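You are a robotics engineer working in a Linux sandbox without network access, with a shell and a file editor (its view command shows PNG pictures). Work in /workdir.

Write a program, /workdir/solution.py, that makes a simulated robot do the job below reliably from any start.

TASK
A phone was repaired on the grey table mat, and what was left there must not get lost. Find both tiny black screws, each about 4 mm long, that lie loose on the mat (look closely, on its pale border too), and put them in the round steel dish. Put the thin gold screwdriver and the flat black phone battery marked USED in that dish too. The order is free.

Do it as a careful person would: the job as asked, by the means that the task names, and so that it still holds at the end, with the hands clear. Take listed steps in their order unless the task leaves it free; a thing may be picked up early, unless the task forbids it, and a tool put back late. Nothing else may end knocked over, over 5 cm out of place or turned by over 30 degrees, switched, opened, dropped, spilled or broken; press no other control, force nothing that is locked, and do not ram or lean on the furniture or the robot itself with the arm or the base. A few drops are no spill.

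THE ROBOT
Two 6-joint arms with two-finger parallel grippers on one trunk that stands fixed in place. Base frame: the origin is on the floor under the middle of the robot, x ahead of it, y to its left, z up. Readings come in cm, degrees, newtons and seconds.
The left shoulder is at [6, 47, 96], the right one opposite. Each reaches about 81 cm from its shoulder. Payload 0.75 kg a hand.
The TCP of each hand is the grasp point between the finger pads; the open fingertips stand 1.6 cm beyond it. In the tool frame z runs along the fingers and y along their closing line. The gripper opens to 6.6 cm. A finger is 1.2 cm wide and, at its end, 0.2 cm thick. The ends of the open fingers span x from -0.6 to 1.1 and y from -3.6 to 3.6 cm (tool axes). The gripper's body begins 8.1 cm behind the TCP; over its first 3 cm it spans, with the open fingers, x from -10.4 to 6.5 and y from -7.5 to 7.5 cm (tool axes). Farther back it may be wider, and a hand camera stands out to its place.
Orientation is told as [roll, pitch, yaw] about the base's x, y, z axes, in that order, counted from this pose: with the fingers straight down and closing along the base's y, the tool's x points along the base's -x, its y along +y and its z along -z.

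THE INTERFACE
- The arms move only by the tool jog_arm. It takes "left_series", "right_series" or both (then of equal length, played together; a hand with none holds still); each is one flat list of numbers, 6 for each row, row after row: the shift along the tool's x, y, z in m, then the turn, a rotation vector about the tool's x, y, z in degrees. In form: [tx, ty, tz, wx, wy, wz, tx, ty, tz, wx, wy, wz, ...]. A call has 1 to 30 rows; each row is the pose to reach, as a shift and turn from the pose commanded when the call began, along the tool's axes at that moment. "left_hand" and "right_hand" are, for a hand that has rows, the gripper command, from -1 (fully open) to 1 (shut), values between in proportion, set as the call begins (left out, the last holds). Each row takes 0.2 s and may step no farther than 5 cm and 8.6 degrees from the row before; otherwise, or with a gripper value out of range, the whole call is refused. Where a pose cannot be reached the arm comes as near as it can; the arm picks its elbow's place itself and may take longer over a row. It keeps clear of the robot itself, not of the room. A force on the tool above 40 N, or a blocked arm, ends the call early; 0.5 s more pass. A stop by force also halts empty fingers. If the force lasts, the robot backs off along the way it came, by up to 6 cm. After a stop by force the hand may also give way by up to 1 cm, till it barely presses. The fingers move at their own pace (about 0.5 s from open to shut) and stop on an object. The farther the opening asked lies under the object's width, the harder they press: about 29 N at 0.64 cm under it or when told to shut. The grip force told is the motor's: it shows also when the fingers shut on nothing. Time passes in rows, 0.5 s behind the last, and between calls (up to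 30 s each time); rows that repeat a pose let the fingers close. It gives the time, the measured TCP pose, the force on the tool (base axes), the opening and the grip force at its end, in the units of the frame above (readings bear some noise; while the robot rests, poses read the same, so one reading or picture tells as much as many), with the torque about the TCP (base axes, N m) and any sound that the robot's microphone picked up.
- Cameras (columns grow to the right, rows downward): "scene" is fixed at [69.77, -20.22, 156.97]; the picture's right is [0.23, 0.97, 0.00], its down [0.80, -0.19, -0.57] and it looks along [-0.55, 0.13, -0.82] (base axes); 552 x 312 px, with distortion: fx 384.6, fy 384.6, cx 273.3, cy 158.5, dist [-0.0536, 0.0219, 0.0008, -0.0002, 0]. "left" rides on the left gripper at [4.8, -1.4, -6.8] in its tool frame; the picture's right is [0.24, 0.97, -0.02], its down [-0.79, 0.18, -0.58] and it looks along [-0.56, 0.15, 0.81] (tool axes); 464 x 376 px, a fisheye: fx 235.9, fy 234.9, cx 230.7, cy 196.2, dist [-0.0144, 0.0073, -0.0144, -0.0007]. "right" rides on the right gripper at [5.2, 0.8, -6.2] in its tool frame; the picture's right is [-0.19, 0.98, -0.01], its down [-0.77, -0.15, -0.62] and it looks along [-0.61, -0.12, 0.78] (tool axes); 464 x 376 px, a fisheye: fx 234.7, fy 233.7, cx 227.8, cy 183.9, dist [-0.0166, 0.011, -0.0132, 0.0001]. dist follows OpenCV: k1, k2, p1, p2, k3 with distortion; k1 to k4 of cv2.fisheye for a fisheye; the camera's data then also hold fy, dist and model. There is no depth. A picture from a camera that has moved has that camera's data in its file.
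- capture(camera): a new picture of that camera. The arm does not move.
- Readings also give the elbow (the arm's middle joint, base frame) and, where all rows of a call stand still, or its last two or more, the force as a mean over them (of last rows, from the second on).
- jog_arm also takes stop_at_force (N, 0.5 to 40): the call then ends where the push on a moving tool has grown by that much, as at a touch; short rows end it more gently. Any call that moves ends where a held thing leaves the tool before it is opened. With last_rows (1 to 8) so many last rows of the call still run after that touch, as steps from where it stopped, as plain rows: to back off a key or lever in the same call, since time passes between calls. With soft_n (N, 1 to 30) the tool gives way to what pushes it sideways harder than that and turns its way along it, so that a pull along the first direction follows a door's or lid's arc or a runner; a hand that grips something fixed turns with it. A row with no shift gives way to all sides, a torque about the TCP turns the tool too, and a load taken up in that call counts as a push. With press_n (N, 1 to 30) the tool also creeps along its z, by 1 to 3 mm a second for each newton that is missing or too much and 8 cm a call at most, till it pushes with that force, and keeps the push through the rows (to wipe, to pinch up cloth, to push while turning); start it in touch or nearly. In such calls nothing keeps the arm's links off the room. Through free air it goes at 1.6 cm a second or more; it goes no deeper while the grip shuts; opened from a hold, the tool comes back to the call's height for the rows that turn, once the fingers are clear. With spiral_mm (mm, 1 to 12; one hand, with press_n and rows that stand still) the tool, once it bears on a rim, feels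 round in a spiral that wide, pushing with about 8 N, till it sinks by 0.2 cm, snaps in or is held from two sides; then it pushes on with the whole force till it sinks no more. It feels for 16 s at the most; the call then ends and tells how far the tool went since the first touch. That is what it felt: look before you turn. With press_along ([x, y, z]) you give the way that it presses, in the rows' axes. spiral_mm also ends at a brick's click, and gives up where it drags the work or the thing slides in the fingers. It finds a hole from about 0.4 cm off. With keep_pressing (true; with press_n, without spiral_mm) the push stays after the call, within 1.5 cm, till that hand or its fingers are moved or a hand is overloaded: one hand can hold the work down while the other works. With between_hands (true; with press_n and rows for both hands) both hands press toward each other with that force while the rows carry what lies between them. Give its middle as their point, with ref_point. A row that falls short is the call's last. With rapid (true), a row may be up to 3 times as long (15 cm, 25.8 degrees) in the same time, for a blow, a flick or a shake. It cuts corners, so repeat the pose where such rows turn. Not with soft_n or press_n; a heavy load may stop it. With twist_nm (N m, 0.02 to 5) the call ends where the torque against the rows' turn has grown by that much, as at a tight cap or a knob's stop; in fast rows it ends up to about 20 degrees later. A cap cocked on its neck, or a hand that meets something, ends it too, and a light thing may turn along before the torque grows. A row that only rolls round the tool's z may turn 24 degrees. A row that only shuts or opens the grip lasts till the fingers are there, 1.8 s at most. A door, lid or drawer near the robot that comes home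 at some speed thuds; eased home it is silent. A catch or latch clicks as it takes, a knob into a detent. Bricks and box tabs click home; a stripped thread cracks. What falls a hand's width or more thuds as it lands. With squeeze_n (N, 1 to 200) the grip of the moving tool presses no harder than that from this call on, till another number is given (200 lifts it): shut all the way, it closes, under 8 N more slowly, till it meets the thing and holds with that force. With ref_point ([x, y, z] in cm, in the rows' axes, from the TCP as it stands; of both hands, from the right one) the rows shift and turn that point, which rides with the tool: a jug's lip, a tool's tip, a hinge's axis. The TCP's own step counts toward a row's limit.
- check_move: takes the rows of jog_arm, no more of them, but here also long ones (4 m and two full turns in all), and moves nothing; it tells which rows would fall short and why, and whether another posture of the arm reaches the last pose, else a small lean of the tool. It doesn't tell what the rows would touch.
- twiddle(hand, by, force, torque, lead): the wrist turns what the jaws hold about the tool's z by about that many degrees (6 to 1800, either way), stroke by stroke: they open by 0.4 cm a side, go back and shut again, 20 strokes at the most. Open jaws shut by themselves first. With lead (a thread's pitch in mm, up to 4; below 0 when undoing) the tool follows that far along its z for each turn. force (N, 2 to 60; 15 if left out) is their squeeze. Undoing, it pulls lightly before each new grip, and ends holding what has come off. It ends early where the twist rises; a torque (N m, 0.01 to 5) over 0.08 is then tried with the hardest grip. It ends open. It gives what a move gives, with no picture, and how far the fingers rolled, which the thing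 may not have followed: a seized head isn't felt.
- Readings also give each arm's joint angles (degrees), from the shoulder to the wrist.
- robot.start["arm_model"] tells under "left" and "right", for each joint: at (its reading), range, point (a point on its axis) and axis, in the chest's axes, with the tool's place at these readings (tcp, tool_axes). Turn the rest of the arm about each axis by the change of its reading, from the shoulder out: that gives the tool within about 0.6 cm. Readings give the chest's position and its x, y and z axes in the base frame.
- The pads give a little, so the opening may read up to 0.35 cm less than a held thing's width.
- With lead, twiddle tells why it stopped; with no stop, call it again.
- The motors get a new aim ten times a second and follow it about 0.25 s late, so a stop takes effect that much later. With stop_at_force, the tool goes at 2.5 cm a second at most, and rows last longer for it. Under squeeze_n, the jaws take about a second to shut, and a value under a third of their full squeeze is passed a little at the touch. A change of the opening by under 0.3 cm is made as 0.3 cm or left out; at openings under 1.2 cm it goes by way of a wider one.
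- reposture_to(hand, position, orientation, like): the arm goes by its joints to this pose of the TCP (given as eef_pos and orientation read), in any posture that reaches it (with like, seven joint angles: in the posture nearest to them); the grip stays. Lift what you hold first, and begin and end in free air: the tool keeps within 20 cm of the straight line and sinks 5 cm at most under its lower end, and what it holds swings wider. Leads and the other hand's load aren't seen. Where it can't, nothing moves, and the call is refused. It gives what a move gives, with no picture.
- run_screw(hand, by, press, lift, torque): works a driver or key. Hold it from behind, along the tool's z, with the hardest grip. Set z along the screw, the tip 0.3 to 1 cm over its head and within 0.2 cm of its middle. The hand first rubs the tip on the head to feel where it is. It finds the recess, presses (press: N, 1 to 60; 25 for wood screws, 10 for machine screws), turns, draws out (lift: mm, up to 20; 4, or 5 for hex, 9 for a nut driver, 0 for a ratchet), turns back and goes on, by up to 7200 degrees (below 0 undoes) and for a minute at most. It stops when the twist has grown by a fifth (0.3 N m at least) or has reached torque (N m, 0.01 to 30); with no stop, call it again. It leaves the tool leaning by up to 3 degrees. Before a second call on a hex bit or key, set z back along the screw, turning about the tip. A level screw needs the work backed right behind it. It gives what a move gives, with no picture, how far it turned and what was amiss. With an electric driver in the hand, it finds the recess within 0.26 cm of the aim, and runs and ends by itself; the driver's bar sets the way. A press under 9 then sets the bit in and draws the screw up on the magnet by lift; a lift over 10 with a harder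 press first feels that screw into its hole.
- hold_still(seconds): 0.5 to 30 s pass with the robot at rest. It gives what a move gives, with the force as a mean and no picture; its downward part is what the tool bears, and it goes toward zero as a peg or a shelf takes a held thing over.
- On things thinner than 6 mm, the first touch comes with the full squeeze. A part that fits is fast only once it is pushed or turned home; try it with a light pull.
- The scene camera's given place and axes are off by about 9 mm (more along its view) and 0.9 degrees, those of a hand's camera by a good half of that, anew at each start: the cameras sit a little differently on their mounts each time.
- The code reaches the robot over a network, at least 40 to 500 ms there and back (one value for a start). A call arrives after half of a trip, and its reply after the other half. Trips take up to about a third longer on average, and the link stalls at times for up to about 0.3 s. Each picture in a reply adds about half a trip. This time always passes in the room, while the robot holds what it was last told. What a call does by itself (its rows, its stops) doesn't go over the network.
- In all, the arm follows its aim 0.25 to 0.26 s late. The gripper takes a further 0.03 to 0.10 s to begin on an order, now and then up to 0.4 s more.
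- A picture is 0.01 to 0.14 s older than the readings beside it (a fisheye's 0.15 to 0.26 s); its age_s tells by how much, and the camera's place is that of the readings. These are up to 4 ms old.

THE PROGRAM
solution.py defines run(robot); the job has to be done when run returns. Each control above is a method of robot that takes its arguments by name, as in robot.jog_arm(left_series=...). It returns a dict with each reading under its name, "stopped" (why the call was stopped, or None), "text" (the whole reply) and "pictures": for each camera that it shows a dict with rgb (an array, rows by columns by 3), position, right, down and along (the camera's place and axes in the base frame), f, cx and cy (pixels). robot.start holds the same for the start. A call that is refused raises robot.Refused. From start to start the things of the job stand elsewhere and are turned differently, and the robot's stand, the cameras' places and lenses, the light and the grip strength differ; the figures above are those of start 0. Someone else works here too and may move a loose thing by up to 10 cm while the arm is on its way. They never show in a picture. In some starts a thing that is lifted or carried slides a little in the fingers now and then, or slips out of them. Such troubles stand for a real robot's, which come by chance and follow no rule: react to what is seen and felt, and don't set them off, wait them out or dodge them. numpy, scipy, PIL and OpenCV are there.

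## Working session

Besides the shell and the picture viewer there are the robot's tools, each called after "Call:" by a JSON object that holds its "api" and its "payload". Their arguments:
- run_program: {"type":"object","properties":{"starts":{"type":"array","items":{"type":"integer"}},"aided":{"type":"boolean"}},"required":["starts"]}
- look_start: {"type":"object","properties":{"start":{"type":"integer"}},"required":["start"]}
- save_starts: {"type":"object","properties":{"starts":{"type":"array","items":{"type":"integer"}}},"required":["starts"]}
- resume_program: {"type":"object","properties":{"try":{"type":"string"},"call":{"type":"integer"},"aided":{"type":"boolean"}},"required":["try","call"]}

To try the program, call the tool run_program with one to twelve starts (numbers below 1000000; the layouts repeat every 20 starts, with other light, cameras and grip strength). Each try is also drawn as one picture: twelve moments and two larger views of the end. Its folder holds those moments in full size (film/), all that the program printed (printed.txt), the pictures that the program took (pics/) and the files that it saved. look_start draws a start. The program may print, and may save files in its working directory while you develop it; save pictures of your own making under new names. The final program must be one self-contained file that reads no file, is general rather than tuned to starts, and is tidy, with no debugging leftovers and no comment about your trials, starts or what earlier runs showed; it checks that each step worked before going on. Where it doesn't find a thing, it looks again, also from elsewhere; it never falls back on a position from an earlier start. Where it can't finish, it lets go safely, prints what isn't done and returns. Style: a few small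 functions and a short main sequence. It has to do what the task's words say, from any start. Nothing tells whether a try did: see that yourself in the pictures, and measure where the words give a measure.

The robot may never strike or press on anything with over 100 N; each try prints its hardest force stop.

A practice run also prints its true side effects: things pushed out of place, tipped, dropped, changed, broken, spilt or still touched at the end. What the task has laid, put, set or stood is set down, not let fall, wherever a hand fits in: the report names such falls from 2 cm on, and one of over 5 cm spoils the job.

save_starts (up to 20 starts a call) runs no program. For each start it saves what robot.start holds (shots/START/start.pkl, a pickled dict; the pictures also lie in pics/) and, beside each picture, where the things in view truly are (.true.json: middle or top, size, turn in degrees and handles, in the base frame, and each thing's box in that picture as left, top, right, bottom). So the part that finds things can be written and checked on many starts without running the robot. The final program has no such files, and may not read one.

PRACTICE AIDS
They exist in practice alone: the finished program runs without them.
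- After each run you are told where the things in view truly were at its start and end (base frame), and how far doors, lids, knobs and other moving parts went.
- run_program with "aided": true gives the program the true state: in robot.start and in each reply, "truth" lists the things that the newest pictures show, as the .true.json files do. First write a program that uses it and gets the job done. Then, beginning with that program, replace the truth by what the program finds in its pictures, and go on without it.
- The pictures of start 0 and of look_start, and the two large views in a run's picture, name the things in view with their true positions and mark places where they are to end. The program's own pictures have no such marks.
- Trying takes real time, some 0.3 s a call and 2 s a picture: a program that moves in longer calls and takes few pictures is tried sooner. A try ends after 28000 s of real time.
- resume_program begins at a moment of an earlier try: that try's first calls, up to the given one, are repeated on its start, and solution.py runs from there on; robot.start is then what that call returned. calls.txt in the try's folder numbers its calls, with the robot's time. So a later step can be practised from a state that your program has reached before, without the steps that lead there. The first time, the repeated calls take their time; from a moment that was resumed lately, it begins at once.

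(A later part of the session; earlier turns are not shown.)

```bash
cd /workdir && sed -n 520,860p solution.py
```

```text
            if norm((self.tips() - tips)[:3, 3]) < within:
                return

    def rise(self, height):
        """Go straight up until the fingertips are this high over the mat."""
        tips = self.tips()
        for level in (min(tips[2, 3] + 1.5, height), height):
            if self.tips()[2, 3] < height - 0.4:
                self.go(above(tips, level), pace=1.5)
        if self.tips()[2, 3] < height - 1.0:
            raise Trouble(f"the {self.side} hand does not rise")

    def cross(self, tips, clearance=CLEAR, within=0.6):
        """Go over to above a pose, with no part of the hand or its load dipping under the clearance."""
        shape = np.vstack([hand_points(self.opening), self.load])
        ends = [self.goal(above(end, clearance)) for end in (self.tips(), tips)]
        lowest = min(moved(self.tips(joints), shape)[:, 2].min() for joints in np.linspace(*ends, 9))
        height = clearance + max(clearance - lowest, 0)
        self.rise(height)
        self.go(above(tips, height), within, pace=2.0 if len(self.load) else 3.5)

    def descend(self, tips, height):
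        """Go straight down in short steps to a height over a pose, and give that pose as it was aimed at.

        Small errors are left to the wrist, so that the large joints need not turn back against their friction.
        """
        off = np.clip(moved(tips, WRIST) - moved(self.tips(), WRIST), -0.4, 0.4)
        swing = nudge(np.degrees([0, 0, 0, off[1], -off[0], 0]) / norm(WRIST))
        tips = pose(tips[:3, 3], (swing @ tips)[:3, :3])
        for level in tips[2, 3] + height + np.array([7.0, 4.2, 2.2, 0.8, 0.0]):
            if self.tips()[2, 3] > level + 0.4:
                self.turn_joints(self.goal(above(tips, level)), pace=1.5)
            if self.tips()[2, 3] > level + 0.9 and self.push > 16:
                raise Trouble(f"the {self.side} hand met something on its way down")
        return tips

    def touch(self, tips, margin):
        """Go down until the hand rests lightly on something, which is due within this margin of the pose."""
        tips = self.descend(tips, margin)
        lag, free = self.lag[self.heading, range(6)], self.push
        for height in np.arange(margin - 0.12, -tips[2, 3] - 1.0, -0.12):
            self.command([self.goal(raised(tips, height)) + lag])
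            short = self.tips()[2, 3] - tips[2, 3] - height
            if short > 0.35 or (short > 0.08 and self.push > free + 3.5):
                return self.ease()
        raise Trouble(f"the {self.side} hand touched nothing")

    def ease(self):
        """Stop pushing against the joints' friction, so that the fingers hardly rub on what they rest on."""
        ahead, back = (self.lag[heading, range(6)] for heading in (self.heading, 1 - self.heading))
        self.command([self.joints + 0.62 * ahead + 0.38 * back])

    def slide(self, way):
        """Shift the fingertips slowly by this much."""
        self.glide(self.goal(pose(way) @ self.tips()), pace=0.6)

    def grip(self, opening, squeeze=200):
        self.command([self.aim] * 2, **{f"{self.side}_hand": 1 - 2 * opening / FULL_OPENING}, squeeze_n=squeeze)

    def release(self, opening):
        self.load = NOTHING
        self.grip(opening)

    def park(self, swing=0):
        """Draw the hand back to its shoulder, high over the table."""
        goal = solve(self.forward, pose(self.pivots[1]) @ turn("z", swing) @ pose([28, 0, 13]) @ DOWN, self.home)
        self.travel(goal)
        self.settle(goal)
        self.lag = LAG.copy()


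# ---------------------------------------------------------------- finding things

def flat_edges(corners, step=0.25):
    return edges([[x, y, 0] for x, y in corners], step)


LABEL = np.vstack([    # the battery's black field, its white heading and its bar code
    flat_edges([(-3.3, -2.75), (2, -2.75), (2, 2.75), (-3.3, 2.75), (-3.3, -2.75)]),
    flat_edges([(2.1, 2.75), (3.3, 2.75), (3.3, -2.75), (2.1, -2.75)]),
    flat_edges([(-2.9, -0.5), (-2.9, 2.5), (-1.8, 2.5), (-1.8, -0.5), (-2.9, -0.5)])])
BACK = flat_edges([(-3.3, -2.75), (3.3, -2.75), (3.3, 2.75), (-3.3, 2.75), (-3.3, -2.75)])    # its plain back
HANDLE = np.vstack([    # the screwdriver's gold handle and its cap
    flat_edges([(3.35, -0.15), (2.05, -0.4), (-3.85, -0.4), (-3.85, 0.4), (2.05, 0.4), (3.35, 0.15)], 0.15),
    flat_edges([(-4.6, 0.38), (-4.6, -0.38), (-5.45, -0.38), (-5.45, 0.38), (-4.6, 0.38)], 0.08)])
PROFILE = np.array([[0.845, 0.27], [0.95, 0.92], [1, 1]])    # the dish's floor, lip and rim, by its radius and height


def dish_outline(place):
    return np.vstack([oval(0, 0, 1, 1, z, 0.08) * [radius, radius, 1]
                      for radius, z in PROFILE * place[2:]]) + [*place[:2], 0]


def dish_floor(dish):
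    return 0.33 * dish[3]


def in_dish(dish, place):
    return norm(place[:2] - dish[:2]) < PROFILE[0, 0] * dish[2]


# To find a thing: its outline at a place (x, y, yaw or radius, height), the yaws or radii to try, the score that
# hints at it and the one that proves it. To take it: its half size, the spots along it to hold, and the opening.
Kind = namedtuple("Kind", "name height outline trials hint proof half holds opening", defaults=[None] * 7)
DISH = Kind("dish", 4.2, dish_outline, list(np.arange(6.2, 8.9, 0.15)), hint=0.25, proof=0.3)
BATTERY = Kind("battery", 0.35, lambda place: moved(lying(place, place[3]), LABEL), range(0, 360, 4),
               hint=0.34, proof=0.48, half=(3.3, 2.75), holds=(0.0, -1.3, 1.3), opening=FULL_OPENING)
FACE_DOWN = BATTERY._replace(outline=lambda place: moved(lying(place, place[3]), BACK), hint=0.45, proof=0.7)
DRIVER = Kind("screwdriver", 0.45, lambda place: moved(lying(place, place[3]), HANDLE), range(0, 360, 3),
              hint=0.36, proof=0.33, half=(5.45, 0.4), holds=(-1.0, -2.2, 0.2), opening=2.0)
SCREW = Kind("screw", 0.1, hint=1.35, proof=1.7, half=(0.15, 0.15), holds=(0.0,), opening=1.6)
FINE = Grid(-np.add(MAT, 1), np.add(MAT, 1), 0.07)


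def prepared(kind, views):
    """The views as they show a thing's edges best, and whether it is known which side of these is the paler one."""
    views = [view.golden() if kind is DRIVER else view.stark() if kind is FACE_DOWN else view for view in views]
    return views, kind in (BATTERY, DRIVER)


def sight(kind, views, place, strictness=1.0):
    """The exact place of a thing, if the views show it at about this place; else None."""
    if kind is SCREW:
        return sight_screw(views, place)
    doubt = np.diag([0.3, 0.3, kind.trials[1] - kind.trials[0], min(0.15 * place[3], 0.3)]) ** 2
    views, sided = prepared(kind, views)
    seen = shown = False
    for view in views:
        place, doubt, matched = fit_edges(view, lambda x: moved(inv(view.pose), kind.outline(x)), place,
                                          doubt + np.diag([0.1, 0.1, 0, 0]) ** 2, sided)
        seen, shown = seen | matched, shown | (sample(view.clear, view.pixels(kind.outline(place)))[:, 0] > 0)
    return place if seen.mean() > strictness * kind.proof * max(shown.mean(), 0.4) else None


def locate(kind, views, ground=0.0):
    """The place (x, y, yaw or radius, height) of the dish, battery or screwdriver anywhere on the mat, or None."""
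    clearer, sided = prepared(kind, views)
    grid, order = Grid(-np.add(MAT, 3), np.add(MAT, 3), 0.2), 1 if sided else 2
    outlines = np.array([kind.outline([0, 0, trial, ground + kind.height]) for trial in kind.trials])
    heights, maps = outlines[0, :, 0, 2].round(2), []
    for z in np.unique(heights):
        fields = [edge_field(view, grid, z, order) for view in clearer]
        maps.append(list(match_outlines(np.mean(fields, axis=0), grid, outlines[:, heights == z], order)))
    maps = np.mean(maps, axis=0) * (beyond(grid.xy, MAT) < 0)
    best = maps.max(axis=(1, 2)).argmax()
    score, xy = grid.peak(maps[best])
    return sight(kind, views, np.r_[xy, kind.trials[best], ground + kind.height]) if score > kind.hint else None


def dot_contrast(flat, grid):
    """By how much each cell differs from both its row and its column (squared). Edges and lines give little."""
    plains = [ndimage.median_filter(flat, line) for line in ((1, 19), (19, 1))]
    both = np.array([blurred(((flat - plain) / (plain + 20)) ** 2, 1.5) for plain in plains])
    along_edge = np.choose((np.abs(grid.xy) - PANEL).argmax(axis=2), both)    # across it, a screw blends in
    return np.where(np.abs(beyond(grid.xy, PANEL, 2.3)) < 0.7, along_edge, both.min(axis=0))


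def specks(view, grid, ground, dish=None):
    """Weighted maps of a view: how much each cell stands out, how unlike bare mat it is, and the weight itself."""
    if dish is not None:
        view = copy(view)
        view.clear = view.clear * ~view.cover([dish_outline(dish)[:, 0]], 1)
    flat = view.from_above(blurred(view.rgb.mean(axis=2), 0.5), grid, ground + SCREW.height)
    seen, flat = cv2.erode(np.uint8(np.isfinite(flat)), np.ones((19, 19))), np.nan_to_num(flat)
    contrast, off_panel = dot_contrast(flat, grid), beyond(grid.xy, PANEL, 2.3)
    slope = 3 * norm(slopes(blurred(np.log(flat + 20), 1.5)), axis=2)
    slope[(np.abs(off_panel) < 0.4) | (beyond(grid.xy, MAT, 1.5) > -0.4)] = 0
    black = flat < 0.55 * np.median(np.r_[flat[(seen > 0) & (off_panel < 0)], 0])
    busy = np.maximum(contrast, slope ** 2 - 0.002) + 0.04 * black    # soft shadows do not count
    distance = norm(grid.points(ground) - view.pose[:3, 3], axis=2)
    return np.array([contrast, busy, seen]) * seen * (15 / distance) ** 4 * (distance < 26)


def speck_scores(maps):
    """How many times more each cell stands out than anything in a ring round it. Only lone specks score high."""
    contrast, busy = np.sqrt(maps[:2] / (maps[2] + 0.1)).astype(np.float32)
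    ring = np.uint8(np.abs(np.hypot(*np.mgrid[-12:13, -12:13]) - 10.5) < 2)
    around = cv2.dilate(busy, ring)
    return contrast / (0.01 + around + 15 * around ** 2) * cv2.erode(np.uint8(maps[2] > 0), ring)


def speck_yaw(contrast, xy):
    """The direction in which a speck is longest."""
    offsets = (FINE.xy - xy) @ [1, 1j]
    weights = contrast ** 2 * (np.abs(offsets) < 0.5)
    return np.angle(np.sum(weights * (offsets - np.average(offsets, weights=weights)) ** 2), deg=True) / 2


def sight_screw(views, place):
    """Where a screw is expected, it only has to be clearly the strongest speck near by."""
    grid = Grid(place[:2] - 2.5, place[:2] + 2.5, FINE.cell)
    contrast, _, weight = sum(specks(view, grid, place[3] - SCREW.height) for view in views)
    contrast = np.sqrt(contrast / (weight + 0.1))
    peak, xy = grid.peak(contrast * (norm(grid.xy - place[:2], axis=2) < 0.8))
    off = norm(grid.xy - xy, axis=2)
    if peak < SCREW.proof * (0.005 + contrast[(off > 0.55) & (off < 0.9)].max()):
        return None
    return np.r_[np.average(grid.xy[off < 0.35], axis=0, weights=contrast[off < 0.35] ** 4), place[2:]]


# ---------------------------------------------------------------- choosing poses

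LEANS = range(0, 41, 4)
PLINTH_FRONT, PLINTH_TOP = 19.0, 87.0    # the robot's own base plate with a margin, in the base frame


def direction(vector):
    return np.degrees(np.arctan2(vector[1], vector[0]))


def unit(vector):
    return vector / norm(vector)


def bearing(hand, xy):
    return direction(xy[:2] - hand.shoulder()[:2])


def pointing(hand, point, yaw, lean):
    """The fingertips at a point, with the wrist leant toward the shoulder to reach farther."""
    outward = bearing(hand, point)
    return lying([*point[:2], outward], point[2]) @ nudge([0, 0, 0, 0, -lean, 0]) @ lying([0, 0, yaw - outward]) @ DOWN


def cheapest(options, purpose):
    """Of (cost, hand, pose of the fingertips), the hand and pose of the cheapest that can be reached.

    A stretched arm and a rolled wrist add to the cost.
    """
    def total(option):
        cost, hand, tips = option
        arm = moved(tips, WRIST) - hand.shoulder()
        return cost + max(norm(arm) - 53.5, 0) ** 2 + abs((direction(tips[:, 0]) - direction(arm)) % 360 - 180) / 20

    within = [option for option in options if norm(moved(option[2], WRIST) - option[1].shoulder()) < 60.5]
    for _, hand, tips in sorted(within, key=total):
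        points = moved(hand.mat @ tips, hand_points(FULL_OPENING))
        clear = np.all((points[:, 0] > PLINTH_FRONT) | (points[:, 2] > PLINTH_TOP))
        if clear and hand.reaches(above(tips, CLEAR)) and hand.reaches(tips):
            return hand, tips
    raise NoWay(f"there is no way to {purpose}")


def dish_gap(dish, points, inside):
    """The least room between the dish's wall and points that come straight down inside or outside it."""
    (radii, heights), off = (PROFILE * dish[2:]).T, norm(points[:, :2] - dish[:2], axis=1)
    sideways = np.interp(points[:, 2], heights[:2], radii[:2]) - off if inside else off - dish[2]
    return np.maximum(sideways, points[:, 2] - dish[3]).min()


def viewpoints(hands, point, distance, twisted):
    """Ways to look at a point from a distance, with the wrist rolled by about the given angle."""
    for (rank, hand), lean, extra in product(enumerate(hands), LEANS, (0, -30, 30, -60, 60)):
        tips = pointing(hand, point, bearing(hand, point) + twisted + extra, lean) @ pose([0, 0, -distance])
        yield lean / 2 + abs(extra) / 4 + 12 * rank, hand, above(tips, LOW)


def grasps(hands, kind, place, dish):
    """Ways to take a thing, clear of the dish, if possible upright and with a hand that also reaches the dish."""
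    shape, yaws = hand_points(kind.opening), range(0, 360, 15 if kind is SCREW else 180)
    tilts = (0, -6, 6, -12, 12) if kind is DRIVER else (0,)
    for hold, yaw, tilt, pitch in product(kind.holds, yaws, tilts, (0, -5, 5, -10, 10, -16, 16, -24, 24)):
        tips = lying(place) @ lying([hold, 0, yaw]) @ nudge([0, 0, 0, tilt, pitch, 0]) @ pose([0, 0, -0.4]) @ DOWN
        tips = raised(tips, -moved(tips, shape)[:, 2].min())
        room = dish_gap(dish, moved(tips, shape), inside=False)
        askew = abs(pitch) + pitch ** 2 / 10 + 2.5 * abs(tilt) + 15 * np.sin(np.radians(yaw)) ** 2
        cost = askew * (1.5 if kind is SCREW else 1) + 10 * abs(hold - kind.holds[0]) - 15 * min(room, 1.0)
        if room > 0.05:
            for hand in hands:
                yield cost + max(norm(dish[:2] - hand.shoulder()[:2]) - 57, 0) ** 2 / 4, hand, tips


def placings(hand, kind, grasp, dish, floor, screws):
    """Ways to set a held thing down in the dish, clear of the wall and of the screws, which go toward the side."""
    shape = np.vstack([hand.load, hand_points(kind.opening)])
    screws = np.array([[*xy, floor] for xy in [*screws, dish[:2] + 99]])
    offsets, step = ((2.6, 3.2, 3.6, 4.0, 4.4), 20) if kind is SCREW else ((0.1, 0.5, 1.0, 1.6), 45)
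    for lean, yaw in product(LEANS[:10], bearing(hand, dish) + np.arange(-150, 151, 30)):
        middle = pointing(hand, np.r_[dish[:2], floor], yaw, lean)
        middle[:3, 3] += np.r_[dish[:2] - (middle @ grasp)[:2, 3], floor - moved(middle, shape)[:, 2].min()]
        fall = (middle @ grasp)[2, 3] - floor
        for off, angle in product(offsets, np.radians(range(0, 360, step))):
            tips = pose([off * np.cos(angle), off * np.sin(angle), 0]) @ middle
            points = moved(tips, shape)
            wall = dish_gap(dish, points, inside=True)
            if wall > 0 and fall < 1.7:
                fingers = norm(points[len(hand.load):, None] - screws, axis=2).min()    # opening, they would flick one
                apart = beyond(moved(inv(tips @ grasp), screws)[:, :2], kind.half).min()
                aside = 2 * min(apart, 8) - 4 * off if kind is SCREW else off
                room = 32 * min(wall, 0.9) ** 0.5 + 35 * min(fingers, 1.6) ** 0.5 + 12 * min(apart, 0.8)
                yield lean / 2 + lean ** 2 / 40 + 5 * fall + aside - room, hand, tips


def strokes(hands, start, depth, way, yaw):
    """Ways to put the fingers through a point and this deep below it, so that they can go on along a level way."""
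    for hand, lean, flip in product(hands, LEANS[:7], (0, 180)):
        tips = pointing(hand, start, yaw + flip, lean) @ pose([0, 0, depth / np.cos(np.radians(lean))])
        if hand.reaches(pose([*way, 0]) @ tips):
            yield lean, hand, tips


# ---------------------------------------------------------------- looking round

class Bench:
    """Both hands, of which one at a time works over the mat, and what is known of the things on it."""

    def __init__(self, robot):
        self.robot, self.hands = robot, [Hand(robot, side) for side in ("right", "left")]
        self.dish, self.last_seen = None, {}
        self.screws, self.pile = [], 0.0          # in the dish: the screws, from its middle, and the height of the rest
        self.tried = np.zeros(FINE.shape, int)    # how often each spot of the mat was taken for a screw
        self.sweeps, self.dish_shift = 0, np.zeros(2)
        self.grasp = self.taken_at = None         # the held thing from the fingertips, and where these took it

    @property
    def hand(self):
        return self.hands[0]

    def use(self, hand):
        """Make this hand the one at work. It learns its errors from high up before it comes near anything."""
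        if hand is not self.hand:
            self.withdraw()
            self.hands.reverse()
        spots = sorted(product((-9, 0, 9), (-16, -6, 6, 16), [0]), key=lambda spot: norm(spot - hand.shoulder()))
        for spot, twisted in zip(np.array(spots), (-50, 20, -20, 50) * 3):
            if hand.mat_sightings >= 4 and hand.fingers_found:
                return
            with suppress(NoWay):
                hand.go(cheapest(viewpoints([hand], spot, HIGH, twisted), "see the mat")[1], within=2)
                hand.look()
        raise Trouble(f"the {hand.side} camera does not find the mat and the fingers")

    def withdraw(self):
        self.hand.rise(LOW)
        self.hand.park()

    def park(self, swing=0):
        for hand in self.hands:
            hand.park(swing)

    def look_at(self, xy, distance, twisted):
```

```bash
cd /workdir && sed -n 860,1150p solution.py; cat my/v25b.py
```

```text
    def look_at(self, xy, distance, twisted):
        """A picture of a spot, between wide open fingers."""
        hand, tips = cheapest(viewpoints(self.hands, np.r_[xy[:2], 0], distance, twisted), "see that spot")
        self.use(hand)
        hand.cross(tips, within=1.0)
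        if hand.opening < FULL_OPENING - 0.5:
            hand.grip(FULL_OPENING)
        return hand.look()

    def look_twice(self, xy, distance):
        return [self.look_at(xy, distance, twisted) for twisted in (-50, 20)]


def survey(bench):
    """Find the mat, and note where the dish, the battery and the screwdriver seem to be."""
    for swing in (None, 0, 35, -35):
        if swing is not None:
            bench.park(swing)
        mat = find_mat([photograph(bench.robot, camera) for camera in ("scene", "left", "right")])
        if mat is not None:
            break
    else:
        raise NotFound("the mat was not found")
    for hand in bench.hands:
        hand.mat = mat
    for view, kind in product([hand.look() for hand in bench.hands], (DISH, BATTERY, DRIVER)):
        place = locate(kind, [view])
        if place is not None:
            bench.last_seen[kind.name] = place[:2]
    bench.park()


def spot_in(views, kind, dish):
    """Where the views show the dish, battery or screwdriver, on the mat or in the dish; else None."""
    place = locate(kind, views)
    if kind is DISH or (place is not None and not in_dish(dish, place)):
        return place
    place = locate(kind, views, dish_floor(dish) + 0.1)
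    return place if place is not None and in_dish(dish, place) else None


def find(bench, kind):
    """Look for the dish, battery or screwdriver where it was last seen, then from all over the mat."""
    last = bench.last_seen.get(kind.name, np.zeros(2))
    for station in [None, *sorted(product((-14, -3, 8), (-23, -8, 8, 23)), key=lambda spot: norm(spot - last))]:
        with suppress(NoWay):
            hint = last if station is None else spot_in([bench.look_at(station, HIGH, -20)], kind, bench.dish)
            place = None if hint is None else spot_in(bench.look_twice(hint, 13), kind, bench.dish)
            if place is not None:
                bench.last_seen[kind.name] = place[:2]
                return place
    raise NotFound(f"the {kind.name} was not found")


def find_screw(bench):
    """Sweep the mat from close by, outward from the other parts, until a lone speck shows from several sides."""
    origin = bench.last_seen.get("screw", bench.last_seen.get("battery", bench.dish[:2]))
    stations = [origin, *np.array(list(product(np.arange(-15.5, 19, 5.5), np.arange(-25, 26, 8.3))))]
    evidence, on_mat = np.zeros((3, *FINE.shape)), beyond(FINE.xy, MAT, 4.0) < -0.4
    twisted, bench.sweeps = (-40, -15, 30)[bench.sweeps % 3], bench.sweeps + 1
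    while stations:
        with suppress(NoWay):
            evidence += specks(bench.look_at(stations.pop(0), LOW, twisted), FINE, 0, bench.dish)
            score, xy = FINE.peak(speck_scores(evidence) * on_mat * (bench.tried < 5))
            if score > SCREW.hint:
                near = norm(FINE.xy - xy, axis=2) < 0.5
                bench.tried += near
                evidence += sum(specks(view, FINE, 0, bench.dish) for view in bench.look_twice(xy, LOW))
                score, xy = FINE.peak(speck_scores(evidence) * near)
                if score > SCREW.proof:
                    bench.last_seen["screw"] = xy
                    return np.r_[xy, speck_yaw(evidence[0], xy), SCREW.height]
        stations.sort(key=lambda spot: norm(spot - origin) + norm(spot - bench.hand.tips()[:2, 3]) / 2)
    return find_screw_in_dish(bench)


def find_screw_in_dish(bench):
    """A screw that is nowhere on the mat may have slipped into the dish, where glints are no sign of clutter."""
    dish, floor = bench.dish, dish_floor(bench.dish)
    views = bench.look_twice(dish[:2] + [0, 2], LOW) + bench.look_twice(dish[:2] - [0, 2], LOW)
    contrast, _, weight = sum(specks(view, FINE, floor) for view in views)
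    from_wall = PROFILE[0, 0] * dish[2] - norm(FINE.xy - dish[:2], axis=2)
    contrast[from_wall < 0.3] = 0
    for known in [np.zeros(2), *bench.screws]:    # the very middle of the dish looks like a screw
        contrast[norm(FINE.xy - dish[:2] - known, axis=2) < 0.6] = 0
    score, xy = FINE.peak(speck_scores(np.array([contrast, contrast, weight])) * (from_wall > 0.4))
    if score < 1.4 * SCREW.proof:
        raise NotFound("a screw was not found")
    return np.r_[xy, 0, floor + SCREW.height]


# ---------------------------------------------------------------- the job

def begin_stroke(bench, xy, depth, way, yaw):
    """Bring a hand over the beginning of a level stroke that runs this deep below the dish's rim."""
    hand, tips = cheapest(strokes(bench.hands, np.r_[xy, bench.dish[3]], depth, way, yaw), "work by the dish's wall")
    bench.use(hand)
    hand.cross(tips)
    return hand, tips


def make_room(bench, place):
    """Take the dish by its far rim, and draw it about 2 cm away from a thing that is too close to it."""
    dish, away = bench.dish, unit(bench.dish[:2] - place[:2])
    shift = bench.dish_shift + 2.3 * away
    way = shift * min(DISH_LEEWAY / norm(shift), 1) - bench.dish_shift
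    if way @ away < 0.8:
        raise NoWay("the dish is in the way and may not be shifted any farther")
    hand, tips = begin_stroke(bench, dish[:2] + PROFILE[1, 0] * dish[2] * away, 1.2, way, direction(away) + 90)
    hand.grip(2.2)
    hand.descend(tips, 0)
    hand.grip(0, squeeze=6)
    hand.slide([*way, 0.1])
    hand.grip(3.0)
    bench.dish = find(bench, DISH)
    bench.dish_shift += bench.dish[:2] - dish[:2]
    if norm(bench.dish[:2] - dish[:2]) < 0.3:
        raise Trouble("the dish did not give way")


def lay_flat(bench, kind):
    """A thing that slipped on its way may lean on the dish. Make room, and push it aside along the mat."""
    outward = unit(bench.taken_at[:2, 3] - bench.dish[:2])
    with suppress(NoWay):
        make_room(bench, bench.taken_at[:2, 3])
    middle, along = bench.dish[:2] + (bench.dish[2] + 2.5) * outward, outward[::-1] * [1, -1]
    along = min(along, -along, key=lambda way: (beyond(middle + 9 * way, MAT) > -5, way[0]))
    bench.last_seen[kind.name] = middle + 5 * along
    hand, tips = begin_stroke(bench, middle - 7 * along, bench.dish[3], 10 * along, direction(outward))
    hand.grip(0)
    hand.touch(tips, 0.9)
    if hand.tips()[2, 3] < 0.45:    # else the fingers rest on something that they would drag along
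        hand.slide([*(10 * along), -0.15])


def choose_grasp(bench, kind, place):
    """The hand and the pose with which to take a thing. Room is made if the dish leaves none."""
    while True:
        try:
            return cheapest(grasps(bench.hands, kind, place, bench.dish), f"take the {kind.name}")
        except NoWay:
            if norm(place[:2] - bench.dish[:2]) > bench.dish[2] + 7:
                raise
        make_room(bench, place)


def shut_on(hand, kind, tips):
    """Put the open fingers down round a thing, and shut them."""
    hand.grip(kind.opening)
    allowance = np.zeros(2)
    for _ in range(6):
        hand.touch(pose([*allowance, 0]) @ tips, 0.45)
        off = (hand.tips() - tips)[:2, 3]
        if norm(off) < (0.23 if kind is SCREW else 0.8):    # from the edge of a pad, a screw would spring away
            break
        allowance -= 0.6 * off
        hand.rise(1.8)
    else:
        raise Trouble(f"the fingers keep missing the {kind.name}")
    if hand.tips()[2, 3] > kind.height + 0.4:
        raise Trouble(f"the fingers came down on something beside the {kind.name}")
    if kind is SCREW:    # gently and from close by, so that it is not knocked about
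        hand.grip(0.7)
    hand.grip(0, squeeze=6 if kind is SCREW else 200)
    if abs(hand.opening - 2 * kind.half[1]) > 0.35:
        raise Trouble(f"the fingers did not get the {kind.name}")


def lift(bench):
    """Lift the held thing a little. If it could catch under the dish's rim, draw it out from there first."""
    hand, dish = bench.hand, bench.dish
    bench.taken_at = hand.tips()
    inmost = min(moved(hand.tips(), hand.load)[:, :2] - dish[:2], key=norm)
    if norm(inmost) < dish[2] + 0.7:
        bench.taken_at[:2, 3] += (dish[2] + 1.2) * unit(inmost) - inmost
        hand.go(raised(bench.taken_at, 0.6), within=0.45, pace=1.0)
    hand.rise(2.5)


def pick(bench, kind, place):
    """Come down on a thing, watching it on the way, shut the fingers on it and lift it a little."""
    hand, tips = choose_grasp(bench, kind, place)
    grasp, views = inv(tips) @ lying(place), []
    bench.use(hand)
    hand.cross(above(tips, LOW))
    hand.grip(max(kind.opening, 3.3))
    for height in (5.0, 2.5):
        hand.descend(lying(place) @ inv(grasp), height)
        views.append(hand.look())
        seen = sight(kind, views if kind is SCREW else views[-1:], place, strictness=0.7)
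        place = place if seen is None else seen
    if seen is None and kind is not SCREW:    # from straight above, a screw can shine just like the mat
        raise Trouble(f"the {kind.name} is no longer where it was seen")
    shut_on(hand, kind, lying(place) @ inv(grasp))
    corners = list(product(np.linspace(-1, 1, 5), (-1, 1), [0]))
    hand.load = moved(grasp, np.multiply(corners, [*kind.half, 0]))
    bench.grasp = grasp
    lift(bench)
    if hand.opening < SHUT and (seen is None or sight(kind, [hand.look()], place) is not None):
        raise Trouble(f"the {kind.name} is neither felt in the pads nor seen to leave the mat")


def put(bench, kind):
    """Set the held thing down in the dish, and give the place where it then lies."""
    hand, dish = bench.hand, bench.dish
    floor, screws = dish_floor(dish) + bench.pile * (kind is not SCREW), [dish[:2] + xy for xy in bench.screws]
    tips = cheapest(placings(hand, kind, bench.grasp, dish, floor, screws), f"set the {kind.name} down")[1]
    hand.cross(tips, dish[3] + OVER_RIM)
    seen = sight(DISH, [hand.look()], dish)
    if seen is None or norm(seen[:2] - dish[:2]) > 0.7:
        raise Trouble("the dish is no longer where it was seen")
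    hand.touch(tips, 0.6)
    thing, views = hand.tips() @ bench.grasp, []
    felt, on_floor = hand.opening > SHUT, hand.tips()[2, 3] > dish_floor(dish) / 2
    hand.release(kind.opening)
    for height in (5.0, 7.5):
        hand.rise(height)
        views.append(hand.look())
    place = np.r_[thing[:2, 3], direction(thing[:, 0]), floor + kind.height]
    seen = sight(kind, views, place)
    if seen is None and kind is SCREW and felt:    # the dish's glints can hide a screw
        seen = place
    if seen is None or not in_dish(dish, seen) or not on_floor:
        bench.last_seen[kind.name] = place[:2]
        raise Trouble(f"the {kind.name} is not seen in the dish where it was set down")
    return seen


def let_go(bench, kind):
    """Open the fingers, after laying what they still hold back where it was taken."""
    hand = bench.hand
    for _ in range(3):
        with suppress(Trouble):
            if len(hand.load):
                hand.cross(bench.taken_at, bench.dish[3] + OVER_RIM)
                hand.touch(bench.taken_at, 0.6)
            break
    hand.release(kind.opening)


def stow(bench, kind):
    """Find a thing and set it down in the dish, unless it lies there already."""
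    place = find_screw(bench) if kind is SCREW else find(bench, kind)
    if not in_dish(bench.dish, place):
        pick(bench, kind, place)
        place = put(bench, kind)
    if kind is SCREW:
        bench.screws.append(place[:2] - bench.dish[:2])
    if kind in (BATTERY, FACE_DOWN):
        bench.pile = BATTERY.height


def keep_trying(bench, kind):
    """Stow a thing, beginning afresh after each mishap. Tells whether it is in the dish."""
    troubles = []
    while len(troubles) < 8 and NoWay not in troubles and troubles.count(NotFound) <= 2 * troubles.count(Slipped):
        try:
            if troubles:
                bench.withdraw()
            if troubles[-2:] == [NotFound, NotFound] and kind is BATTERY:    # it may have turned over as it fell
                kind = FACE_DOWN
            elif troubles[-1:] == [NotFound] and kind is not SCREW:
                lay_flat(bench, kind)
            if troubles or bench.dish is None:
                bench.dish = find(bench, DISH)
            stow(bench, kind)
            return True
        except Trouble as trouble:
            print(trouble)
            troubles.append(type(trouble))
            let_go(bench, kind)
    return False


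def run(robot):
    bench, undone = Bench(robot), [SCREW, SCREW, BATTERY, DRIVER]
    try:
        survey(bench)
        for kind in undone * 3:    # what fails at first may work once the other things are out of the way
            if kind in undone and keep_trying(bench, kind):
                undone.remove(kind)
    except Trouble as trouble:
        print(trouble)
    with suppress(Trouble):
        bench.withdraw()
    print("Not done: " + ", ".join(kind.name for kind in undone) if undone else "All four things are in the dish.")
from dv import *
D={64:[41.9,3.0,79.6],65:[41.4,4.5,79.8],67:[42.6,-1.4,78.8],68:[45.9,2.8,79.8],69:[38.8,2.1,78.7],72:[57.3,-49.9,78.6],75:[50.8,-59.1,78.6],95:[50.8,-59.1,78.6],76:[50.1,54.9,78.9],79:[40.6,-6.6,80.0],80:[34.0,-8.2,79.1],86:[44.5,9.7,79.1]}
S=[int(a) for a in sys.argv[1:]]
T=[]
for s in S:
    c=np.array(D[s])-[0,0,.7]
    V=dishviews(f'025_start{s}',c,far=19)
    T+= [dcrop(v,c,400,str(s)) for v in V[-4:]]
save('a.png',tile(T,4))
```

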